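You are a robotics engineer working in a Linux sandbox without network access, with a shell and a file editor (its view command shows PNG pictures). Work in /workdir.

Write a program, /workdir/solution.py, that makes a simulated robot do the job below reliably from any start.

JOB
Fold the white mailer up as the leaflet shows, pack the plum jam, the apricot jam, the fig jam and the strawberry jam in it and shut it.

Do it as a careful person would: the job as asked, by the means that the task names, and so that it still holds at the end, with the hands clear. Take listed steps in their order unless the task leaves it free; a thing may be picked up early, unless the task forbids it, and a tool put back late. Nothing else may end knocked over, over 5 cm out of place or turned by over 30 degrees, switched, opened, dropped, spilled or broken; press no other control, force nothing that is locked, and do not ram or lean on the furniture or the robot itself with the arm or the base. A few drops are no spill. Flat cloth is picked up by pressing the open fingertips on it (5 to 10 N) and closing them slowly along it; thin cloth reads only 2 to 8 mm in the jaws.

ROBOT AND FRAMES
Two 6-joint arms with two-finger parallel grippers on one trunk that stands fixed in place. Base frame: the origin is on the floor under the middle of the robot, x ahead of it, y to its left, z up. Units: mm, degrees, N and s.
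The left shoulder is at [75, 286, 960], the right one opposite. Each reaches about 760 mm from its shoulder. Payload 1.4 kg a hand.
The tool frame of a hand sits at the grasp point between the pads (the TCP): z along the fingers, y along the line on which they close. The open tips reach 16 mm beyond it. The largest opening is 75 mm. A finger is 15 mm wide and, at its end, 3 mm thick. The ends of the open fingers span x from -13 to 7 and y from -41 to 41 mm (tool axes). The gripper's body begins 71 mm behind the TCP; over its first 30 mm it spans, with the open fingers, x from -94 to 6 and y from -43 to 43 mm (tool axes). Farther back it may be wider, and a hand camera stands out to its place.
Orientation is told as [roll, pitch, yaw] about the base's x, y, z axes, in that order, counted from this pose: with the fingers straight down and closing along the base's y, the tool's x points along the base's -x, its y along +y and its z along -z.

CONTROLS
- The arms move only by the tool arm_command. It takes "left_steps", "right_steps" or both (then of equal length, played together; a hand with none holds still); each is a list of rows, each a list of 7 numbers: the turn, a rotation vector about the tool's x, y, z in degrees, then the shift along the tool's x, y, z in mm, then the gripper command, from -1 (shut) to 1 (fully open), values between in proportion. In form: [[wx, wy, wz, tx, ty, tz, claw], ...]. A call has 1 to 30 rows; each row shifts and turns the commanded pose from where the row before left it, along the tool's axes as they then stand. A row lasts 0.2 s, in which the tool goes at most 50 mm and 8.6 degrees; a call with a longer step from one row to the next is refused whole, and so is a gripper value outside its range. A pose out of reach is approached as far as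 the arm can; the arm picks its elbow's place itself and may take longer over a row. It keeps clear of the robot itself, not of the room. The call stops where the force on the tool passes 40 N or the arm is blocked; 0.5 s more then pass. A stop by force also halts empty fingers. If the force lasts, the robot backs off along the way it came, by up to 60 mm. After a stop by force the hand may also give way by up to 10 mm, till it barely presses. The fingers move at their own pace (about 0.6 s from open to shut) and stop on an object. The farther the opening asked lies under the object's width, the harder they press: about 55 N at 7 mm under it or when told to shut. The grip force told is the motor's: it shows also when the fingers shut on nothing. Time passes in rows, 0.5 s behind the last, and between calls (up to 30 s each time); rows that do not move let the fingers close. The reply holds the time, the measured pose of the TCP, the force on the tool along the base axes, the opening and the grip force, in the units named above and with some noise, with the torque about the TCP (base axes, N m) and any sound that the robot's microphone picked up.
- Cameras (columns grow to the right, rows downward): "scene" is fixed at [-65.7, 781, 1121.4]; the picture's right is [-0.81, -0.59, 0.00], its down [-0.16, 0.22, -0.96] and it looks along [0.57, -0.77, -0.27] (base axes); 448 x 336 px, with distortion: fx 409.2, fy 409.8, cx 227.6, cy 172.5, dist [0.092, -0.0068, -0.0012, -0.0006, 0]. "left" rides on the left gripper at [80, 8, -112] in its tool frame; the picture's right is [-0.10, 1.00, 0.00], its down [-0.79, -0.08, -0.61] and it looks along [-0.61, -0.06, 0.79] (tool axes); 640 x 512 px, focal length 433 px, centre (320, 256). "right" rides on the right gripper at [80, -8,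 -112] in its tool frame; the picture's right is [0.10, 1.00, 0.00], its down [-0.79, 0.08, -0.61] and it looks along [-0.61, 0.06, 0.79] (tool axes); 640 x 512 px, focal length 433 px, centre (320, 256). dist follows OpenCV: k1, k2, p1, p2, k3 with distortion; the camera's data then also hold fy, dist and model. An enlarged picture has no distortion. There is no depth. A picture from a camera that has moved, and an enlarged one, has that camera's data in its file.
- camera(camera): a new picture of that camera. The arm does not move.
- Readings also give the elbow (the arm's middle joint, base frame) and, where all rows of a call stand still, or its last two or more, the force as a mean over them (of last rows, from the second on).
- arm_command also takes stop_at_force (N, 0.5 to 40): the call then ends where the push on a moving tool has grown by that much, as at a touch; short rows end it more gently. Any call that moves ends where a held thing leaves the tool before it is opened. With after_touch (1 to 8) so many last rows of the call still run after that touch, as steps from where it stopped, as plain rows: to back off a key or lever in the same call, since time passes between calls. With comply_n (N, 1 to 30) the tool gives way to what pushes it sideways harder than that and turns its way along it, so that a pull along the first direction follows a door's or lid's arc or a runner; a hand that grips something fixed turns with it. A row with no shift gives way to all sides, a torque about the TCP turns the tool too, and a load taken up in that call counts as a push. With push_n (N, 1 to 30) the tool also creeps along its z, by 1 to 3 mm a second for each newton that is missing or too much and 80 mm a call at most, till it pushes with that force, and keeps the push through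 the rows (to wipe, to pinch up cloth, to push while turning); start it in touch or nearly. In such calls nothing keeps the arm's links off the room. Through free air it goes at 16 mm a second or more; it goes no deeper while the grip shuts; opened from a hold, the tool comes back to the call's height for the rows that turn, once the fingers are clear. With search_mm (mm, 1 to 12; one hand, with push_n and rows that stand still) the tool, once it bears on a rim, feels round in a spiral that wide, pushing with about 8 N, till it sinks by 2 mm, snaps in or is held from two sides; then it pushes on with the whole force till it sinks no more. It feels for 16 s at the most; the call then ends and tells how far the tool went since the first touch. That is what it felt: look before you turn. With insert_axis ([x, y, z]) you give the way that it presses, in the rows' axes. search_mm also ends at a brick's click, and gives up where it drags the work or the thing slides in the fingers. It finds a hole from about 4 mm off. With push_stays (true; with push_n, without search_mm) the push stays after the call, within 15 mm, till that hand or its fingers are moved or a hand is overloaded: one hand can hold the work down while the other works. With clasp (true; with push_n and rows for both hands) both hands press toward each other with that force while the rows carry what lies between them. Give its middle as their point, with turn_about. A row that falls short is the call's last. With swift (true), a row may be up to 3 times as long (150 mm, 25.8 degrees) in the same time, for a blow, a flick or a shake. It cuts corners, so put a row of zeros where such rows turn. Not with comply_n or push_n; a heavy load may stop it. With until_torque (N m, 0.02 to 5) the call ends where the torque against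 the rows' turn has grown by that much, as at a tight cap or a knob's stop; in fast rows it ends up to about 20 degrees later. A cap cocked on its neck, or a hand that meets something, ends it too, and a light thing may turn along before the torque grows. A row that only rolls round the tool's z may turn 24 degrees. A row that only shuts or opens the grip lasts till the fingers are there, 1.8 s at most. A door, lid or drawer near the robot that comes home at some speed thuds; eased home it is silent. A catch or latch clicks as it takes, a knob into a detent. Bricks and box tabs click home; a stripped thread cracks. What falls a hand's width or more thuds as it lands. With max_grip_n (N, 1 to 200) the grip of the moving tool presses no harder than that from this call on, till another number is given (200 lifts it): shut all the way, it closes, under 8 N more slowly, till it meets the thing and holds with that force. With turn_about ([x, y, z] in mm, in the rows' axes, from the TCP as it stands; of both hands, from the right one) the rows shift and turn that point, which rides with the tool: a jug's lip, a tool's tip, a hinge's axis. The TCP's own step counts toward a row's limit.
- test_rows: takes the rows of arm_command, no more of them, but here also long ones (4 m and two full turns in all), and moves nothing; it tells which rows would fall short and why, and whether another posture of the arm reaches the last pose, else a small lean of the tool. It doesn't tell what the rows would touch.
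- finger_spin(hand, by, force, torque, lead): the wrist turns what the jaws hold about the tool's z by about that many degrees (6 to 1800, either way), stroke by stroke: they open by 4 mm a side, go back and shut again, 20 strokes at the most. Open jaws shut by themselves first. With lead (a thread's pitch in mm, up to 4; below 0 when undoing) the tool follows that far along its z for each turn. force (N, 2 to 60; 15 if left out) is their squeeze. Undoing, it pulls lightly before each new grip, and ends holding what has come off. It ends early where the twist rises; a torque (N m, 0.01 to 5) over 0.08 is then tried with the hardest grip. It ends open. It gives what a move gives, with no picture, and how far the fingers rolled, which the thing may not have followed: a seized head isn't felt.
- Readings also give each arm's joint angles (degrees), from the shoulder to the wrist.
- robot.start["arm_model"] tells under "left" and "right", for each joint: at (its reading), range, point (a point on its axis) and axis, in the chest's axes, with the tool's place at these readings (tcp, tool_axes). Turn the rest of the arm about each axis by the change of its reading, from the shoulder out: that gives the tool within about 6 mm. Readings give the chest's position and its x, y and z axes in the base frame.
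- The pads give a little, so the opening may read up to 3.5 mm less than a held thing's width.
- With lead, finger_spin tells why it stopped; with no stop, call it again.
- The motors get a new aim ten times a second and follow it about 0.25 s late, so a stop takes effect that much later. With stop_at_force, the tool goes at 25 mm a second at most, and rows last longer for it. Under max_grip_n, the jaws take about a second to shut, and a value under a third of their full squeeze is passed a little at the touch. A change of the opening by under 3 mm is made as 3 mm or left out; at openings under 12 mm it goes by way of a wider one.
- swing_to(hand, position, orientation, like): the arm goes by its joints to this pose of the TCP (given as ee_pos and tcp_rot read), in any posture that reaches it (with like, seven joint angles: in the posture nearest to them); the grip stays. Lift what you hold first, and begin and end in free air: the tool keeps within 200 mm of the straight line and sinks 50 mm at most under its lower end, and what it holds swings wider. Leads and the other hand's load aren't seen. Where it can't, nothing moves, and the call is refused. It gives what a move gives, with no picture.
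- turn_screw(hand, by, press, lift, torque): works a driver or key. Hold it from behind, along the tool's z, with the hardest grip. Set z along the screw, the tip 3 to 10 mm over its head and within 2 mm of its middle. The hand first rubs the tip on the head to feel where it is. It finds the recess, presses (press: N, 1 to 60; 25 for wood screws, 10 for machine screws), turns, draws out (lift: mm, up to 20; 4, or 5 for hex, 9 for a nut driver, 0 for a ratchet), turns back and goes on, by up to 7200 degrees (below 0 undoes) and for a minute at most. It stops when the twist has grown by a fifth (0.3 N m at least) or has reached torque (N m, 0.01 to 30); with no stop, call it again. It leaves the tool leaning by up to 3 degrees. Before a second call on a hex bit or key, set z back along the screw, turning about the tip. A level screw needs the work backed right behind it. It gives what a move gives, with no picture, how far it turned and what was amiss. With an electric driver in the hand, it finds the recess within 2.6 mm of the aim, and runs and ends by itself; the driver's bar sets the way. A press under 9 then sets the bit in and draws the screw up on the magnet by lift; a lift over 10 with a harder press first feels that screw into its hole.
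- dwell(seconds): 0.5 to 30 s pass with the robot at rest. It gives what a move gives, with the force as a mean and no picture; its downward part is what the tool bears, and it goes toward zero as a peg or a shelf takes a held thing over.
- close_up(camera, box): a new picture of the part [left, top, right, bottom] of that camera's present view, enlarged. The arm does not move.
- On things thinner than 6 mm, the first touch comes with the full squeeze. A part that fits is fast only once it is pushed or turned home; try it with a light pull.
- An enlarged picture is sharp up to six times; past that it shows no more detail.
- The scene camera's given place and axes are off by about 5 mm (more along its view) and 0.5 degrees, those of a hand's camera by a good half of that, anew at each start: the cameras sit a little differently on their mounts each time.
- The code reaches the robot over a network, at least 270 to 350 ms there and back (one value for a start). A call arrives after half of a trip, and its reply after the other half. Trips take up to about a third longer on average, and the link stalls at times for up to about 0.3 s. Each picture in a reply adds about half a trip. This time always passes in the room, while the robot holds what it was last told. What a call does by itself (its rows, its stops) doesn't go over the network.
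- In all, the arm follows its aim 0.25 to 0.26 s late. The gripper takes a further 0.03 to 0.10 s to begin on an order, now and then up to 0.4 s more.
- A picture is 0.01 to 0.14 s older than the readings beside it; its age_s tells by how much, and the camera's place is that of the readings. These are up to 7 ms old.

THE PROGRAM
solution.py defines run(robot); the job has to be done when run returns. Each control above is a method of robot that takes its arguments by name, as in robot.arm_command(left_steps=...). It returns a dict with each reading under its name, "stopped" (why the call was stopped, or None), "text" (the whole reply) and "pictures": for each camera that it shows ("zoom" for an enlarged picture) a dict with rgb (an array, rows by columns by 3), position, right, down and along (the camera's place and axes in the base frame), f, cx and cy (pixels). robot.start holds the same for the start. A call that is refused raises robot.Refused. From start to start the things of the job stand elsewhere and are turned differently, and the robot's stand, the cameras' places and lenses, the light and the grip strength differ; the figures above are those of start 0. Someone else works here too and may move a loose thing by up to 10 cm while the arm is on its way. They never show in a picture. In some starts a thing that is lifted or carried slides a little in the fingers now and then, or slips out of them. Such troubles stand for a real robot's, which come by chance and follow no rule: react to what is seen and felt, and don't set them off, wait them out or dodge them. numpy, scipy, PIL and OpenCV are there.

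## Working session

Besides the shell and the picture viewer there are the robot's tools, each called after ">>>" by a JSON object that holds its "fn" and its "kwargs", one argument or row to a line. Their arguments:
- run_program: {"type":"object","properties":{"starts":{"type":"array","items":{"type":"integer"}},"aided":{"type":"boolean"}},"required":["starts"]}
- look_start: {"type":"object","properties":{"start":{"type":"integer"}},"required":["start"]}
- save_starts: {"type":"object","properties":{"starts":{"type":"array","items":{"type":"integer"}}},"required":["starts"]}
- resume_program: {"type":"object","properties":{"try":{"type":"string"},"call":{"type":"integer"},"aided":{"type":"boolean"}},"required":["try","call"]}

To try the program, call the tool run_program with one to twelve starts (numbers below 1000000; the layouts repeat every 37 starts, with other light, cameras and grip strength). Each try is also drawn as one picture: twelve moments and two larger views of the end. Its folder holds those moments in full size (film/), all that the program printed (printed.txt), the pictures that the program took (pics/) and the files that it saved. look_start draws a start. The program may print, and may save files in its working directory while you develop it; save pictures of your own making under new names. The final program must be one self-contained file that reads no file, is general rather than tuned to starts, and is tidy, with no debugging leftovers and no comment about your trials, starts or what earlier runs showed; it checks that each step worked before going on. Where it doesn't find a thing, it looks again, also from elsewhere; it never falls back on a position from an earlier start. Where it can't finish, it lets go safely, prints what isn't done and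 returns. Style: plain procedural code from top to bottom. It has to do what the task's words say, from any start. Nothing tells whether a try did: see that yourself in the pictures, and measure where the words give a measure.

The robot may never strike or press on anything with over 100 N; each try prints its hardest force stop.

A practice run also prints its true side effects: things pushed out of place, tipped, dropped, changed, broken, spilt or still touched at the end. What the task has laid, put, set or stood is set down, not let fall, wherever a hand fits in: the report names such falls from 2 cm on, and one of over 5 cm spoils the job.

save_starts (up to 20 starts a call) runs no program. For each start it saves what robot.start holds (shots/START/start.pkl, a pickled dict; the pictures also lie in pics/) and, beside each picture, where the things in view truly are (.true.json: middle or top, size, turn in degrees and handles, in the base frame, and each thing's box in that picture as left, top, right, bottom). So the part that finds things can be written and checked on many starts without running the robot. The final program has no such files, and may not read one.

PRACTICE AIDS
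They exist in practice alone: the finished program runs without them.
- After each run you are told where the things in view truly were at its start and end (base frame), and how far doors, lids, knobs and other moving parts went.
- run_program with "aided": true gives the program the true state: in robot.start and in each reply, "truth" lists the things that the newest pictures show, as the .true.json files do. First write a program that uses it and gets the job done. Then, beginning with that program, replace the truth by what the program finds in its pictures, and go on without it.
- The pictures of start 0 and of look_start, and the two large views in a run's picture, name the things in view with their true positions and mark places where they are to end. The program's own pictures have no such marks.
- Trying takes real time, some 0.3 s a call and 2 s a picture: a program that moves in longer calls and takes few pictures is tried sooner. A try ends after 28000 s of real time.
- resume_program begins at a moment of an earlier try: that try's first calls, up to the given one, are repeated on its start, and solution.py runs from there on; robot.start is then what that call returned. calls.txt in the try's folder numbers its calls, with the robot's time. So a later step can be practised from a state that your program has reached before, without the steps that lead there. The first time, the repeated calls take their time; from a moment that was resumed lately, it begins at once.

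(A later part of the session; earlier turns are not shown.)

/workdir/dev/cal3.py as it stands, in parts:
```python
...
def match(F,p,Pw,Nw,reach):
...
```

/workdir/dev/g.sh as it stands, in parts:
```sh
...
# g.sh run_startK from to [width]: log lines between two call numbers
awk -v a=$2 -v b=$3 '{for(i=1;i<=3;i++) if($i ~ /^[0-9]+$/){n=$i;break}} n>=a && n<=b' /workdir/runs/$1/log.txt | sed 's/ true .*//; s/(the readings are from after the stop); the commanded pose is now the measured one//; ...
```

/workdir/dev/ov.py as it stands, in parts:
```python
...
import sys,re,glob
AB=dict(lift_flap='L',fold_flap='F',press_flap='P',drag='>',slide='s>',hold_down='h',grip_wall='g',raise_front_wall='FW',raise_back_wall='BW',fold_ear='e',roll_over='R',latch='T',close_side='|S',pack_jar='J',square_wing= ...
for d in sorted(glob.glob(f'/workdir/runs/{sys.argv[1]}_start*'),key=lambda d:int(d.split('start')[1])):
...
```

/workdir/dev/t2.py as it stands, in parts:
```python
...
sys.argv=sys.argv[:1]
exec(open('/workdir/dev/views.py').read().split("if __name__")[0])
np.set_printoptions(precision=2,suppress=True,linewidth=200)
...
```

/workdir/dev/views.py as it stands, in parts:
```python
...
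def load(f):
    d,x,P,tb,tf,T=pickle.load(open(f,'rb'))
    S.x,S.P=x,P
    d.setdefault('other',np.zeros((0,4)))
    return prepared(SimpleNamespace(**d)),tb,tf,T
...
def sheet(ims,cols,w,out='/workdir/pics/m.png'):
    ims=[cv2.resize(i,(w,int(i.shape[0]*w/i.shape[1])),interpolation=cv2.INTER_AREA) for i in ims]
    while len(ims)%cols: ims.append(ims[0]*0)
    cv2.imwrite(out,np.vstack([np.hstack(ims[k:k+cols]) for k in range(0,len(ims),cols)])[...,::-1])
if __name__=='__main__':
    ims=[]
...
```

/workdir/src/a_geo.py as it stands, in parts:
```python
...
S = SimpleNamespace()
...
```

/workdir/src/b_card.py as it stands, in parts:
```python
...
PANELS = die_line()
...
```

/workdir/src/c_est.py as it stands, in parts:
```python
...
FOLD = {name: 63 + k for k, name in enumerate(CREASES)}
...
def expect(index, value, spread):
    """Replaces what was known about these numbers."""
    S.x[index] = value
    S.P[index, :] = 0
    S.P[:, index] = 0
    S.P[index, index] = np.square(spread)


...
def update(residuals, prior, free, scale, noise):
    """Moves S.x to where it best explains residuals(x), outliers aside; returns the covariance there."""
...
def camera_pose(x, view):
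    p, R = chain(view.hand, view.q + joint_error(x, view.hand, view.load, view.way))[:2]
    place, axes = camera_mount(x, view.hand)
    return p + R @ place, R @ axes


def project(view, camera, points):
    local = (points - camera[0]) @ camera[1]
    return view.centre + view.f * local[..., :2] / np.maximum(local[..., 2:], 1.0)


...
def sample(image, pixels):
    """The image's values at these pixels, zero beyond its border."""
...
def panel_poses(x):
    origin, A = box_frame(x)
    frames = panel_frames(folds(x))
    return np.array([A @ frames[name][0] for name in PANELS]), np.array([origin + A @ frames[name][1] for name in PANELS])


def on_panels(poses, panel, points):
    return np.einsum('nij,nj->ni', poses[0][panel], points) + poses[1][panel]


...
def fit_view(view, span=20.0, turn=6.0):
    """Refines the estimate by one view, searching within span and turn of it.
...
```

```bash
cd /workdir && for s in 1 5 68 87; do n=$(grep -n "raise_back_wall" runs/079_start$s/log.txt | head -1 | cut -d: -f1); echo "--- $s"; tail -n +$n runs/079_start$s/log.txt | awk '/close_side/{exit} {print}' | grep -E "shut|== |!!| l \[|fit" | sed 's/\. \+/ /g; s/iL=[0-9]* //; s/iR=[0-9]* //; s/wR=[0-9]* //; s/tuck=[0-9]* //; s/fe.=-*[0-9]* //g' | cut -c1-190 | tail -n +8 | head -30; done
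```

```text
--- 1
   182  l [-56 0 88.] F [-0 -0 -1.] g 44.1 0 front=89 B[371 177 21.]
  fit 183 l [0.77]  moved [ 1 -4 -2.] off [-0 8 2.] feL=-40~15/-32
== 183 t536 hold_down r 14 [(-23, -5), 0, 0, 30] [371 185 23.]
  fit 187 r [0.87]  moved [-6 2 2.] off [5 8 1.] feL=-40~15/-32
   189  l [186 79 105.] F [-3 1 -1.] g 40.3 0 front=81 wL=88 B[371 177 21.]
  fit 190 l [0.96]  moved [-5 -0 0.] off [9 9 1.] front=88~2/81WRONG feL=-40~15/-32
   191  l [185 77 31.] F [0 1 2.] g 40.3 0 front=81 wL=88 B[371 177 21.]
   192  l [184 77 30.] F [1 1 3.] g 2.3 57 front=81 wL=87 B[371 177 21.]
   193  l [132 97 105.] F [ 6 -2 -4.] g 2.3 57 r [-32 -7 -4.] F [-6 -1 27.] g 69.9 0 front=81 back=49 wL=46 lid=-11 B[371 177 21.]
   194  l [ 84 97 116.] F [ 8 6 17.] g 2.3 57 r [-29 -7 -2.] F [-7 0 25.] g 69.9 0 front=81 back=86 wL=44 lid=-43 B[371 178 21.]
   195  l [ 85 98 112.] F [10 -3 26.] g 2.3 57 r [-33 -7 -4.] F [-3 -1 24.] g 69.9 0 front=80 back=68 wL=44 lid=-10 B[371 178 21.]
   196  l [ 96 100 121.] F [ 2 -1 7.] g 2.3 58 r [-30 -4 1.] F [0 0 5.] g 69.9 0 front=80 back=59 wL=45 lid=3 B[372 178 22.]
   197  l [139 80 194.] F [ -6 -2 -10.] g 2.3 57 r [-12 -3 19.] F [-1 0 16.] g 69.9 0 front=112 back=25 wL=64 lid=-32 B[389 184 17.] tilt38 z812.0
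  fit 204 l [0.41, 0.51, 0.51]  moved [-2 0 0.] off [4 9 1.] front=87~1/77WRONG back=84~8/30 lid=-74~8/-11 feL=-40~15/-24 beL=-38~15/0 wL=69~8/69 feR=-33~2/-24WRONG beR=-38~15/0?
  fit 206 l [0.32, 0.33, 0.17] FAILED moved [0 0 0.] off [4 9 1.] front=87~2/77WRONG back=84~8/30 lid=-74~8/-11 feL=-40~15/-24 beL=-38~15/0 wL=69~8/69 feR=-33~2/-24WRONG beR=-38~15/0?
  fit 209 l [0.23, 0.24, 0.25] FAILED moved [0 0 0.] off [4 9 1.] front=87~2/77WRONG back=84~8/30 lid=-74~8/-11 feL=-40~15/-24 beL=-38~15/0 wL=69~8/69 beR=-38~15/0?
   210  l [  0 66 141.] F [ 0 -2 2.] g 74.9 0 front=77 back=30 wL=69 lid=-11 B[377 178 21.]
  fit 211 l [0.38, 0.35, 0.23] FAILED moved [0 0 0.] off [4 9 1.] front=87~2/77WRONG back=84~8/30 lid=-74~8/-11 feL=-40~15/-24 beL=-38~15/0 wL=69~8/69 feR=-33~2/-24WRONG beR=-38~15/0?
  fit 213 l [0.53, 0.53, 0.54]  moved [-3 7 1.] off [10 3 1.] front=87~2/77WRONG back=83~3/30WRONG lid=-77~3/-11WRONG feL=-40~15/-24 beL=-38~15/0? wL=69~8/69? feR=-33~2/-24WRONG beR=-38~15/0
--- 5
   190  l [-59 1 87.] F [-0 -0 -1.] g 43.0 0 front=89 B[398 184 30.]
  fit 191 l [0.69]  moved [-1 -1 -1.] off [-8 -2 -1.] feL=-40~15/-33
== 191 t558 hold_down r 14 [(-23, -5), 0, 0, 30] [390 182 29.]
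  fit 195 r [0.84]  moved [-1 0 0.] off [-8 -2 -0.] feL=-40~15/-33
   197  l [183 76 103.] F [-2 1 -0.] g 39.9 0 front=80 wL=89 B[398 184 30.]
  fit 198 l [0.97]  moved [-4 -2 -1.] off [-6 1 -1.] front=90~2/80WRONG feL=-40~15/-33
   199  l [182 75 29.] F [-1 -1 0.] g 39.9 0 front=80 wL=89 B[398 184 30.]
   200  l [182 76 28.] F [-3 1 1.] g 2.1 57 front=80 wL=90 B[398 184 30.]
   201  l [129 95 105.] F [ 6 -3 -5.] g 2.1 57 r [-31 -8 -2.] F [-7 -1 26.] g 69.6 0 front=80 back=50 lid=-14 wL=46 B[398 184 30.]
   202  l [ 81 98 112.] F [ 7 10 18.] g 2.1 56 r [-29 -8 -2.] F [-8 -1 23.] g 69.6 0 front=80 back=88 lid=-47 wL=44 B[398 185 31.]
   !! 203 stopped in row 7 (left hand): the arm was blocked; the commanded pose is now the measured one
   !! UPSET 203 the arm was stopped in ['fold_up', 'until', 'raise_back_wall', 'drive']
== 203 t598 recover [392 185 29.]
  fit 212 l [0.58, 0.57, 0.59]  moved [ 3 1 -0.] off [-7 -1 -1.] front=89~2/80WRONG back=34~2/36 lid=-15~2/-17 feL=-40~15/-33 beL=-11~5/0 wL=69~1/70 beR=2~2/0?
== 212 t622 raise_back_wall 1 [390 184 30.]
== 212 t622 hold_down r 14 [(-23, -5), 0, 0, 30] [390 184 30.]
  fit 216 r [0.52, 0.52, 0.8]  moved [ 2 0 -0.] off [-9 -3 -1.] feL=-40~15/-33 beL=0~2/0
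  fit 219 l [0.82]  moved [-6 0 -1.] off [-6 -0 -2.] feL=-40~15/-33
   220  l [158 86 82.] F [-0 1 0.] g 39.9 0 front=79 back=36 lid=-17 wL=70 B[397 185 31.]
   221  l [159 87 81.] F [1 1 2.] g 2.1 57 front=79 back=35 lid=-17 wL=70 B[397 185 31.]
   222  l [126 96 107.] F [4 0 1.] g 2.1 57 r [-31 -8 -2.] F [-8 -2 25.] g 69.6 0 front=79 back=58 lid=-23 wL=44 B[397 185 31.]
   223  l [54 98 94.] F [ 7 -4 0.] g 2.1 58 r [-30 -8 -1.] F [-9 -2 22.] g 69.6 0 front=79 back=133 lid=-104 wL=45 B[397 185 31.]
   224  l [34 98 72.] F [ 1 7 19.] g 2.1 57 r [-33 -8 -4.] F [-4 -1 24.] g 69.6 0 front=79 back=154 beL=-49 lid=-120 wL=44 B[397 185 31.]
   225  l [30 99 66.] F [ 1 8 24.] g 2.1 57 r [-36 -8 -5.] F [-2 -1 23.] g 69.6 0 front=79 beR=-77 back=161 beL=-72 lid=-126 wL=44 B[397 185 31.]
   226  l [122 87 100.] F [-2 -2 -5.] g 2.1 56 r [-36 -8 -5.] F [-1 -1 23.] g 69.6 0 front=80 back=85 beL=-38 lid=-76 wL=68 B[398 185 30.] tilt1 z772.0
  fit 233 l [0.86]  moved [ 3 0 -1.] off [-10 -2 -0.] back=81~1/82 lid=-77~1/-76 feL=-40~15/-33 beL=-38~1/-38 wL=69~8/69 beR=-38~15/-41?
--- 68
   165  l [-59 2 87.] F [ 1 0 -1.] g 43.4 0 front=89 B[395 195 21.]
  fit 166 l [0.66]  moved [ 3 -2 -1.] off [-10 7 1.] feL=-40~15/-29
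== 166 t492 hold_down r 14 [(-23, -5), 0, 0, 34] [385 202 22.]
  fit 170 r [0.78]  moved [-4 2 2.] off [-6 8 1.] feL=-40~15/-29
   172  l [183 75 103.] F [-1 -0 1.] g 40.3 0 front=77 wL=90 B[395 195 21.]
  fit 173 l [0.95]  moved [-3 -0 1.] off [-3 9 1.] front=90~2/77WRONG feL=-40~15/-29
   174  l [181 76 29.] F [0 0 1.] g 40.3 0 front=77 wL=90 B[395 195 21.]
   175  l [181 76 28.] F [-2 1 1.] g 2.2 55 front=77 wL=90 B[395 195 21.]
   176  l [130 99 102.] F [ 7 -2 -5.] g 2.2 55 r [-29 -7 -3.] F [-7 -2 27.] g 70.0 0 front=78 back=49 lid=-13 wL=46 B[395 196 21.] tilt1 z772.0
   177  l [51 97 92.] F [3 2 4.] g 2.2 55 r [-26 -7 -1.] F [-9 -1 25.] g 70.0 0 front=76 back=132 lid=-103 wL=44 B[395 197 22.]
   178  l [32 98 73.] F [ 1 9 20.] g 2.2 55 r [-31 -7 -4.] F [-3 -2 24.] g 70.0 0 front=76 back=152 beL=-43 lid=-119 wL=44 B[395 197 22.]
   179  l [27 98 64.] F [-3 12 26.] g 2.2 55 r [-31 -7 -4.] F [-3 -2 24.] g 70.0 0 front=76 beR=-77 back=161 beL=-71 lid=-127 wL=44 B[395 197 22.]
   180  l [119 87 98.] F [-2 -1 -5.] g 2.2 55 r [-31 -7 -4.] F [-1 1 23.] g 70.0 0 front=77 back=85 beL=-38 lid=-77 wL=68 B[396 196 21.]
  fit 187 l [0.61]  moved [-1 1 2.] off [-1 8 1.] front=91~2/76WRONG back=82~1/82 lid=-77~1/-77 feL=-40~15/-29 beL=-38~1/-38 wL=68~1/69 beR=-37~1/-40?
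--- 87
   170  l [-58 -0 84.] F [-0 1 -1.] g 43.2 0 front=89 B[389 157 22.]
  fit 171 l [0.91]  moved [ 3 -1 -1.] off [-4 4 1.] feL=-40~15/-35
== 171 t516 hold_down r 14 [(-23, -5), 0, 0, 30] [385 161 23.]
  fit 175 r [0.87]  moved [-5 0 1.] off [1 6 1.] feL=-40~15/-35
   177  l [181 76 100.] F [-4 2 -0.] g 40.0 0 front=81 wL=89 B[389 157 22.]
  fit 178 l [0.97]  moved [-5 -2 1.] off [4 9 1.] front=89~2/81WRONG feL=-40~15/-35
   179  l [180 76 29.] F [-0 1 1.] g 40.0 0 front=81 wL=89 B[389 157 22.]
   180  l [180 76 27.] F [-5 1 2.] g 2.1 55 front=81 wL=89 B[389 157 22.]
   181  l [128 94 101.] F [ 7 -1 -4.] g 2.1 55 r [-31 -7 -1.] F [-5 -2 26.] g 69.8 0 front=81 back=49 lid=-12 wL=46 B[389 158 22.] tilt1 z772.0
   182  l [ 75 97 109.] F [ 4 9 19.] g 2.1 55 r [-29 -6 -0.] F [-9 -2 24.] g 69.8 0 front=81 back=93 lid=-51 wL=44 B[389 159 23.]
   183  l [31 99 71.] F [ 0 10 22.] g 2.2 55 r [-33 -7 -3.] F [-5 -1 25.] g 69.8 0 front=81 back=151 beL=-39 lid=-117 wL=43 B[389 159 23.]
   184  l [26 99 63.] F [ 2 6 21.] g 2.2 55 r [-34 -7 -3.] F [-3 -4 25.] g 69.8 0 front=81 back=161 beL=-71 lid=-126 wL=44 B[389 159 23.]
   185  l [119 88 99.] F [-3 -1 -5.] g 2.1 55 r [-34 -7 -3.] F [-2 -1 24.] g 69.8 0 front=80 back=83 beL=-38 lid=-72 wL=68 B[391 159 22.]
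  fit 192 l [0.6, 0.62, 0.61]  moved [ 2 -0 0.] off [0 6 1.] front=89~2/80WRONG back=80~1/81 lid=-72~1/-72 feL=-40~15/-35 beL=-38~1/-38 wL=68~1/68 beR=-38~15/-40?
```

```bash
cd /workdir && cat > dev/roll.sh <<'E'
#!/bin/bash
# roll.sh run_startK side(L/R) [n]: the roll and the latch
python3 - "$@" <<'P'
import sys,re
L=open(f'/workdir/runs/{sys.argv[1]}/log.txt').read().split('\n'); s=sys.argv[2]; on=False; n=0; N=int(sys.argv[3]) if len(sys.argv)>3 else 30
for l in L:
    if l.startswith('=='):
        on=('roll_over '+s.lower() in l) or (on and 'latch' in l)
        if on: print(l[:60]); n=0
    elif on and n<N:
        if l.startswith('  .'):
            m=re.match(r'  \. (\d+) (\w*) ?([lr]) \[(.*?)\] F \[(.*?)\] g (\S+) (\d+)(.*)',l)
            if m and m[3]==s.lower():
                a=dict(re.findall(r'(\w+)=(-?\d+)',m[8])); n+=1
                print(m[1],m[2],' '.join(m[4].replace('.','').split()),'F',' '.join(m[5].replace('.','').split()),'g',m[6],m[7],'|',*[a.get(k+s,'-') for k in('o','t','i','fe','be')])
        elif '!!' in l: print(l[:90])
P
E
chmod +x dev/roll.sh; dev/roll.sh 079_start12 R 14; dev/roll.sh 079_start12 L 22; dev/roll.sh 079_start68 L 12;  dev/roll.sh 079_start87 L 20
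```

```text
== 231 t672 roll_over r 14 25 [397. 197.   7.]
232  37 -198 91 F 3 1 -0 g 59.8 0 | - - 21 - -
234  35 -231 1 F -0 0 1 g 0.0 44 | - - 21 - -
235  35 -213 1 F -1 -2 2 g 0.0 44 | - - 20 - -
236  36 -187 35 F 1 -1 -1 g 0.0 44 | 3 8 40 - -
237  36 -81 78 F -1 -1 2 g 39.8 0 | 88 8 37 90 94
238  40 -75 32 F -3 -3 3 g 19.0 2 | 90 55 108 90 91
239  40 -79 26 F -3 -2 1 g 15.0 1 | 90 52 119 90 90
== 239 t694 latch right [398. 194.   7.]
240  32 -79 22 F 0 1 0 g 14.4 2 | 90 52 121 90 90
241 jaws 33 -82 22 F 0 2 0 g 9.8 5 | 90 58 121 90 90
244  33 -82 20 F -2 1 6 g 9.3 3 | 90 60 119 90 90
245  32 -82 19 F -1 2 10 g 9.1 2 | 90 61 119 90 90
246  30 -82 17 F 0 -1 14 g 9.4 3 | 90 63 117 90 90
247  31 -85 14 F -8 -1 23 g 9.4 3 | 90 69 111 90 90
248  27 -85 11 F 2 3 21 g 9.4 3 | 90 72 108 90 90
   !! 249 heard: click, click
249  27 -87 6 F -6 -1 26 g 9.4 4 | 90 80 100 90 90
250 jaws 28 -84 7 F -6 4 25 g 14.1 0 | 90 88 92 90 90
251  -1 -73 88 F -0 0 -1 g 36.5 0 | 90 90 90 90 90
== 284 t806 roll_over l 14 25 [398. 200.   8.]
285  34 197 95 F 0 0 0 g 60.5 0 | - - 17 - -
287  34 231 4 F -0 0 1 g 0.0 44 | - - 17 - -
288  35 214 2 F -1 1 1 g 0.0 44 | - - 18 - -
289  38 189 38 F 1 1 -0 g 0.0 44 | 4 8 38 - -
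290  31 82 76 F -1 -0 3 g 40.5 0 | 87 8 36 91 91
291  34 74 31 F -4 1 5 g 20.8 4 | 90 99 60 91 90
292  34 74 29 F -7 1 24 g 19.5 34 | 90 100 60 90 90
== 292 t830 latch left [397. 202.   8.]
293  39 74 31 F -7 1 13 g 19.0 30 | 89 98 63 89 89
294 jaws 39 74 32 F -6 3 11 g 18.1 58 | 89 95 67 89 89
295 jaws 39 73 32 F -3 1 6 g 18.2 30 | 89 94 68 89 89
296 jaws 39 74 32 F -5 2 8 g 17.4 57 | 89 92 72 89 89
297  45 72 31 F -12 2 20 g 16.3 34 | 89 86 80 89 89
298  44 72 29 F -14 1 22 g 16.2 34 | 89 85 82 89 89
299  42 73 29 F 3 -2 10 g 15.7 30 | 89 83 85 89 89
300  43 73 25 F -15 1 28 g 15.7 30 | 89 82 85 89 89
301 jaws 43 73 24 F -6 -3 19 g 16.2 14 | 89 82 86 89 89
302  34 79 31 F 2 -0 1 g 15.7 13 | 89 80 88 89 89
303 jaws 32 81 30 F 0 0 3 g 11.2 13 | 90 70 106 90 90
304 jaws 33 81 30 F 0 -0 1 g 14.1 1 | 89 73 100 90 90
305 jaws 33 81 30 F 1 1 0 g 12.2 12 | 90 71 103 90 90
306  39 79 27 F -6 1 11 g 11.8 10 | 90 71 104 90 90
307  38 79 27 F -2 -0 10 g 11.8 10 | 90 70 104 90 90
308  36 79 26 F 3 -1 6 g 11.8 9 | 90 70 105 90 90
309  37 79 22 F -2 -0 12 g 11.8 10 | 90 70 105 90 90
310  27 82 19 F 3 -0 10 g 11.8 9 | 90 70 105 90 90
311  30 81 16 F 1 -2 11 g 11.8 9 | 90 70 106 90 90
312  21 83 14 F 7 -2 10 g 11.7 9 | 90 70 106 90 90
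313  23 84 10 F -8 1 25 g 11.7 9 | 90 70 107 90 90
314 jaws 22 83 9 F -5 0 29 g 14.6 0 | 90 71 106 90 90
== 276 t798 roll_over l 14 25 [378. 194.  -6.]
277  36 197 95 F 1 1 0 g 59.9 0 | - - 17 - -
279  36 231 5 F -1 -1 1 g 0.0 39 | - - 17 - -
280  35 213 4 F 0 2 2 g 0.0 39 | - - 17 - -
281  36 190 39 F -1 0 0 g 0.0 40 | 3 8 39 - -
282  32 79 79 F -1 1 3 g 40.6 1 | 82 11 43 - 94
283  32 73 32 F -3 1 9 g 19.9 4 | 90 21 136 90 90
286  34 78 25 F -1 -1 8 g 13.7 4 | 90 46 126 90 90
== 286 t825 latch left [379. 196.  -7.]
287  30 78 25 F 0 -1 2 g 13.4 2 | 90 48 124 90 90
288 jaws 30 79 25 F -1 -1 2 g 10.4 7 | 90 54 123 90 90
289  33 80 21 F -2 -1 7 g 9.8 5 | 90 57 121 90 90
290  33 80 19 F -1 -3 6 g 9.8 3 | 90 58 120 90 90
293  30 82 18 F -3 -5 18 g 9.5 2 | 90 64 116 90 90
   !! 294 heard: click, click
294  28 82 11 F -8 -1 25 g 9.5 3 | 90 89 91 90 90
295 jaws 28 81 11 F -5 -5 26 g 13.2 0 | 90 89 90 90 90
296  2 74 92 F 1 -0 -1 g 36.7 0 | 90 89 90 90 90
== 278 t813 roll_over l 14 25 [403. 199.   5.]
279  35 196 94 F 1 1 -1 g 59.9 0 | - - 18 - -
281  36 230 4 F 0 -0 0 g 0.0 42 | - - 18 - -
282  35 214 3 F -0 3 1 g 0.0 42 | - - 17 - -
283  37 189 39 F -2 0 0 g 0.0 42 | 4 7 38 - -
284  32 81 73 F -1 1 1 g 40.0 0 | 89 7 37 91 92
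285  35 74 29 F -1 1 5 g 20.3 2 | 89 98 63 89 89
286  35 75 27 F -7 1 17 g 19.5 33 | 89 98 64 89 89
== 286 t837 latch left [402. 200.   5.]
287  38 75 29 F -6 2 10 g 19.2 32 | 89 96 66 90 89
288 jaws 38 74 29 F -5 2 9 g 18.5 54 | 89 93 70 89 89
289 jaws 38 74 29 F -3 1 7 g 18.5 33 | 89 92 72 89 89
290 jaws 38 75 29 F -6 3 5 g 17.4 55 | 89 88 76 89 89
291  44 76 27 F -5 -2 10 g 11.4 8 | 90 70 106 90 90
292  42 76 26 F -1 -1 9 g 11.3 8 | 90 70 106 90 90
293  40 77 25 F 3 -2 9 g 11.3 8 | 90 70 106 90 90
294  39 77 19 F 1 -3 12 g 11.4 9 | 90 70 107 90 90
295  29 79 15 F 5 -1 10 g 11.4 9 | 90 70 107 90 90
296  29 80 11 F -5 -0 23 g 11.4 9 | 90 70 107 90 90
297  25 81 12 F 8 -2 18 g 11.3 8 | 90 70 107 90 90
298  26 81 8 F -9 1 30 g 11.3 8 | 90 70 107 90 90
299 jaws 23 81 7 F -6 -2 28 g 14.0 0 | 90 71 106 90 90
300  25 83 20 F 0 0 -2 g 14.3 0 | 90 70 107 90 90
301 jaws 25 83 20 F 1 -0 -0 g 9.9 7 | 90 69 110 90 90
302  29 83 18 F -4 -0 11 g 9.8 6 | 90 69 110 90 90
303  28 82 17 F -1 -0 11 g 9.8 7 | 90 69 110 90 90
   !! 306 heard: click, click
306  22 85 14 F 2 -1 8 g 9.4 4 | 90 80 100 90 90
307 jaws 22 84 13 F 1 -3 11 g 14.2 0 | 90 81 99 90 90
308  1 72 89 F 1 0 -0 g 34.5 0 | 90 81 99 90 90
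```

```bash
cd /workdir && python3 dev/views.py 3 520 $(for s in 5 83 68; do ls runs/079_start$s/v*.pkl | tail -2 | head -1; done) $(for s in 5 83 68; do ls runs/079_start$s/v*.pkl | tail -1; done); for s in 53; do n=$(grep -n "shut_lid" runs/079_start$s/log.txt | head -1 | cut -d: -f1); tail -n +$n runs/079_start$s/log.txt | sed 's/\. \+/ /g' | cut -c1-150; done
```

```text
== 423 t1173 shut_lid 0 [443 108 52.]
  fit 427 l [0.82]  moved [-1 -1 0.] off [ 1 12 1.]
   428  l [120 22 100.] F [ 3 -1 -0.] g 75.0 0 wL=85 lid=-73 wR=82 tuck=81 B[443 96 52.]
   430  l [-27 17 119.] F [ 2 -1 2.] g 75.0 0 wL=85 lid=24 wR=82 tuck=83 B[437 82 54.]
   431  l [-15 12 112.] F [ 2 -2 2.] g 48.3 54 wL=85 lid=6 wR=82 tuck=123 B[429 62 54.]
   432  l [-19 16 95.] F [-3 6 18.] g 45.1 28 wL=86 lid=32 tuck=128 B[424 60 52.] tilt4 z776.0
   433  l [-39 13 87.] F [ 1 11 26.] g 75.0 0 wL=85 lid=26 tuck=87 B[427 63 49.]
   434  l [-38 11 80.] F [-1 13 35.] g 75.0 0 wL=86 lid=32 tuck=87 B[432 61 48.]
  fit 437 l [0.15, 0.77]  moved [62 14 -1.] off [1 7 0.] lid=-2~0/-3
  fit 439 l [0.76]  moved [-2 2 1.] off [4 6 0.] lid=-1~0/-3
  lid seen at -2.0 wL=85 lid=-3 tuck=82 B[409 40 48.]
== 439 t1224 shut_lid 1 [413 46 48.]
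  fit 441 l [0.93]  moved [ 2 -0 -0.] off [3 5 0.]
   442  l [-33 3 113.] F [0 0 1.] g 75.0 0 wL=88 lid=47 wR=88 tuck=82 B[409 40 48.]
   443  l [-24 2 103.] F [-0 2 4.] g 35.5 2 wL=88 lid=60 wR=88 tuck=118 B[408 40 48.]
   444  l [-33 2 82.] F [-2 0 5.] g 42.0 2 wL=89 lid=72 wR=89 tuck=108 B[408 40 48.]
   445  l [-70 10 62.] F [ 2 -1 4.] g 75.0 0 wL=89 lid=90 wR=89 tuck=90 B[407 39 48.]
   446  l [-68 11 54.] F [-2 8 24.] g 75.0 0 wL=89 lid=92 wR=89 tuck=88 B[407 39 48.]
  fit 449 l [0.85]  moved [ 4 -1 -0.] off [2 5 1.] lid=84~1/90 tuck=81~2/90WRONG
  fit 451 l [0.91]  moved [-2 2 -0.] off [5 6 1.] lid=121~18/90 tuck=81~2/90WRONG
  lid seen at 91.0 wL=89 lid=90 tuck=90 B[407 39 48.]
== end 451 1262.6 wL=89 lid=90 tuck=90 B[407 39 48.]
```

View /workdir/pics/m.png

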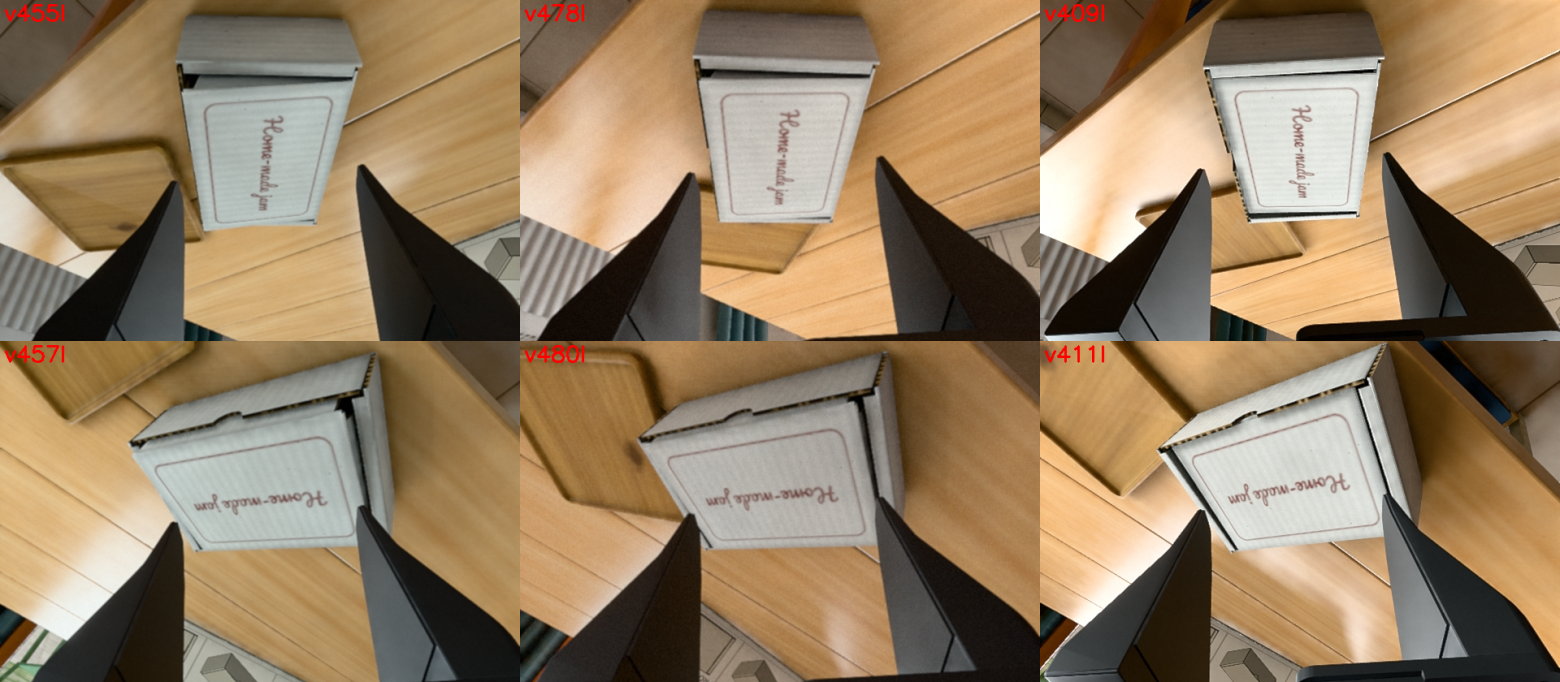

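```bash
cd /workdir && python3 - <<'E'
import glob,re
for d in sorted(glob.glob('runs/07[89]_start*')):
    L=open(d+'/log.txt').read().split('\n'); o=[]; tag=''
    T={}
    for l in L:
        if l.startswith('=='):
            if tag: o.append(tag+':'+' '.join(f'{k}{T.get(k)}' for k in keys)); tag=''
            w=l.split()
            if len(w)>3 and w[3] in('fold_flap','press_flap') and re.search(r'\] (w[LR]|tuck)',l): k=re.search(r'\] (w[LR]|tuck)',l)[1]; tag=w[3][0].upper(); keys=[k]
            elif len(w)>3 and w[3]=='square_wing': o.append('|'+' '.join(f'{k}{T.get(k)}' for k in ('wL','wR','tuck'))); tag='Q'; keys=['wL','wR']
        elif l.startswith('  .'): T.update(re.findall(r'(\w+)=(-?\d+)',l))
        elif l.startswith('  fit'):
            for k,e,t in re.findall(r'(\w+)=(-?\d+)~\d+/(-?\d+)(?!\?|\d)',l): T[k]=f'{t}({e})'
    if len(o)>3: print(d[5:],' '.join(o).replace('tuck','t'),'END',T.get('lid'))
E
cat > dev/t3.py <<'E'
import sys
sys.argv=sys.argv[:1]
exec(open('/workdir/dev/views.py').read().split("if __name__")[0])
ims=[]
for s in (68,8,87):
    f=sorted(glob.glob(f'/workdir/runs/079_start{s}/v*.pkl'))[-2]
    v,tb,tf,T=load(f); S.locked=set(); expect(FOLD['lid'],tf['lid'],0); print(fit_view(v),tf['lid'])
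    u,w=np.meshgrid(np.arange(110,241,.25),np.arange(-90,90,.25))
    pts=on_panels(panel_poses(S.x),np.full(u.size,list(PANELS).index('lid')),np.c_[u.ravel(),w.ravel(),np.full(u.size,-1.4)])
    im=sample(v.rgb,project(v,camera_pose(S.x,v),pts).reshape(*u.shape,2)); ims.append(im)
    g=im[...,1].astype(float)
    a=g[200:520].mean(0); b=g[:,150:210].mean(1)
    from scipy.signal import find_peaks
    print('u',110+find_peaks(-a,prominence=15)[0]/4,'v',-90+find_peaks(-b,prominence=15)[0]/4, im[360,np.argmin(a[60:140])+60], im[360,110])
sheet(ims,3,300)
E
python3 dev/t3.py
```

```text
078_start0 F:wL83(83) P:wL93(93) F:wR79(81) P:wR92(91) F:t79(88) |wL70(71) wR91 t78(78) Q:wL88(89) wR91 END 91(128)
078_start2 F:wL77(78) P:wL92(92) F:wR84(77) F:t82(77) END -73
078_start35 F:wL85(86) F:wR76(77) P:wR90(91) F:t74(76) |wL70(70) wR90 t73(75) Q:wL85(86) wR90 END 92(122)
079_start1 F:wL88(89) F:wR74(76) P:wR90(90) F:t76(78) END -11(-77)
079_start12 F:wL81(77) P:wL92(92) F:wR75(76) P:wR90(91) F:t75(76) |wL70(70) wR90 t74(74) Q:wL88(89) wR90 END 37(39)
079_start44 F:wL86(87) F:wR87(88) F:t81(77) |wL69(69) wR86 t80(81) Q:wL86(87) wR86 END 90(142)
079_start5 F:wL76(77) P:wL92(92) F:wR75(76) P:wR90(91) F:t84(77) |wL70(70) wR90 t83(84) Q:wL88(89) wR90 END 82(135)
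079_start53 F:wL88(89) F:wR82(90) F:t82(89) |wL68(68) wR82 t81(82) Q:wL85(86) wR82 END 90(121)
079_start68 F:wL78(77) P:wL91(93) F:wR83(84) F:t78(80) |wL69(71) wR83 t77(78) Q:wL88(89) wR83 END 91(132)
079_start8 F:wL86(86) F:wR80(81) P:wR92(92) F:t74(76) |wL69(68) wR91 t73(74) Q:wL86(86) wR91 END 91(124)
079_start83 F:wL76(78) P:wL76 P:wL91(95) F:wR71(73) P:wR90(98) F:t83(77) |wL70(69) wR90 t82(83) Q:wL87(88) wR89 END 85(130)
079_start87 F:wL76(77) P:wL91(93) F:wR78(79) P:wR91(92) F:t78(80) |wL69(68) wR91 t77(78) Q:wL88(87) wR91 END 90(134)
0.6618705035971223 91.3
u [119.75 133.75 179.   219.75 233.  ] v [-77.75 -65.25  65.75  77.75] [169 158 152] [228 231 224]
0.8260869565217391 91.4
u [133.25 179.25 220.   233.25] v [-77.5  -64.75  68.75  80.5 ] [182 168 156] [223 221 208]
0.8468468468468469 89.9
u [133.5  179.   220.25 233.25] v [-78.25 -66.25  66.5   78.5 ] [159 150 143] [215 220 211]
```

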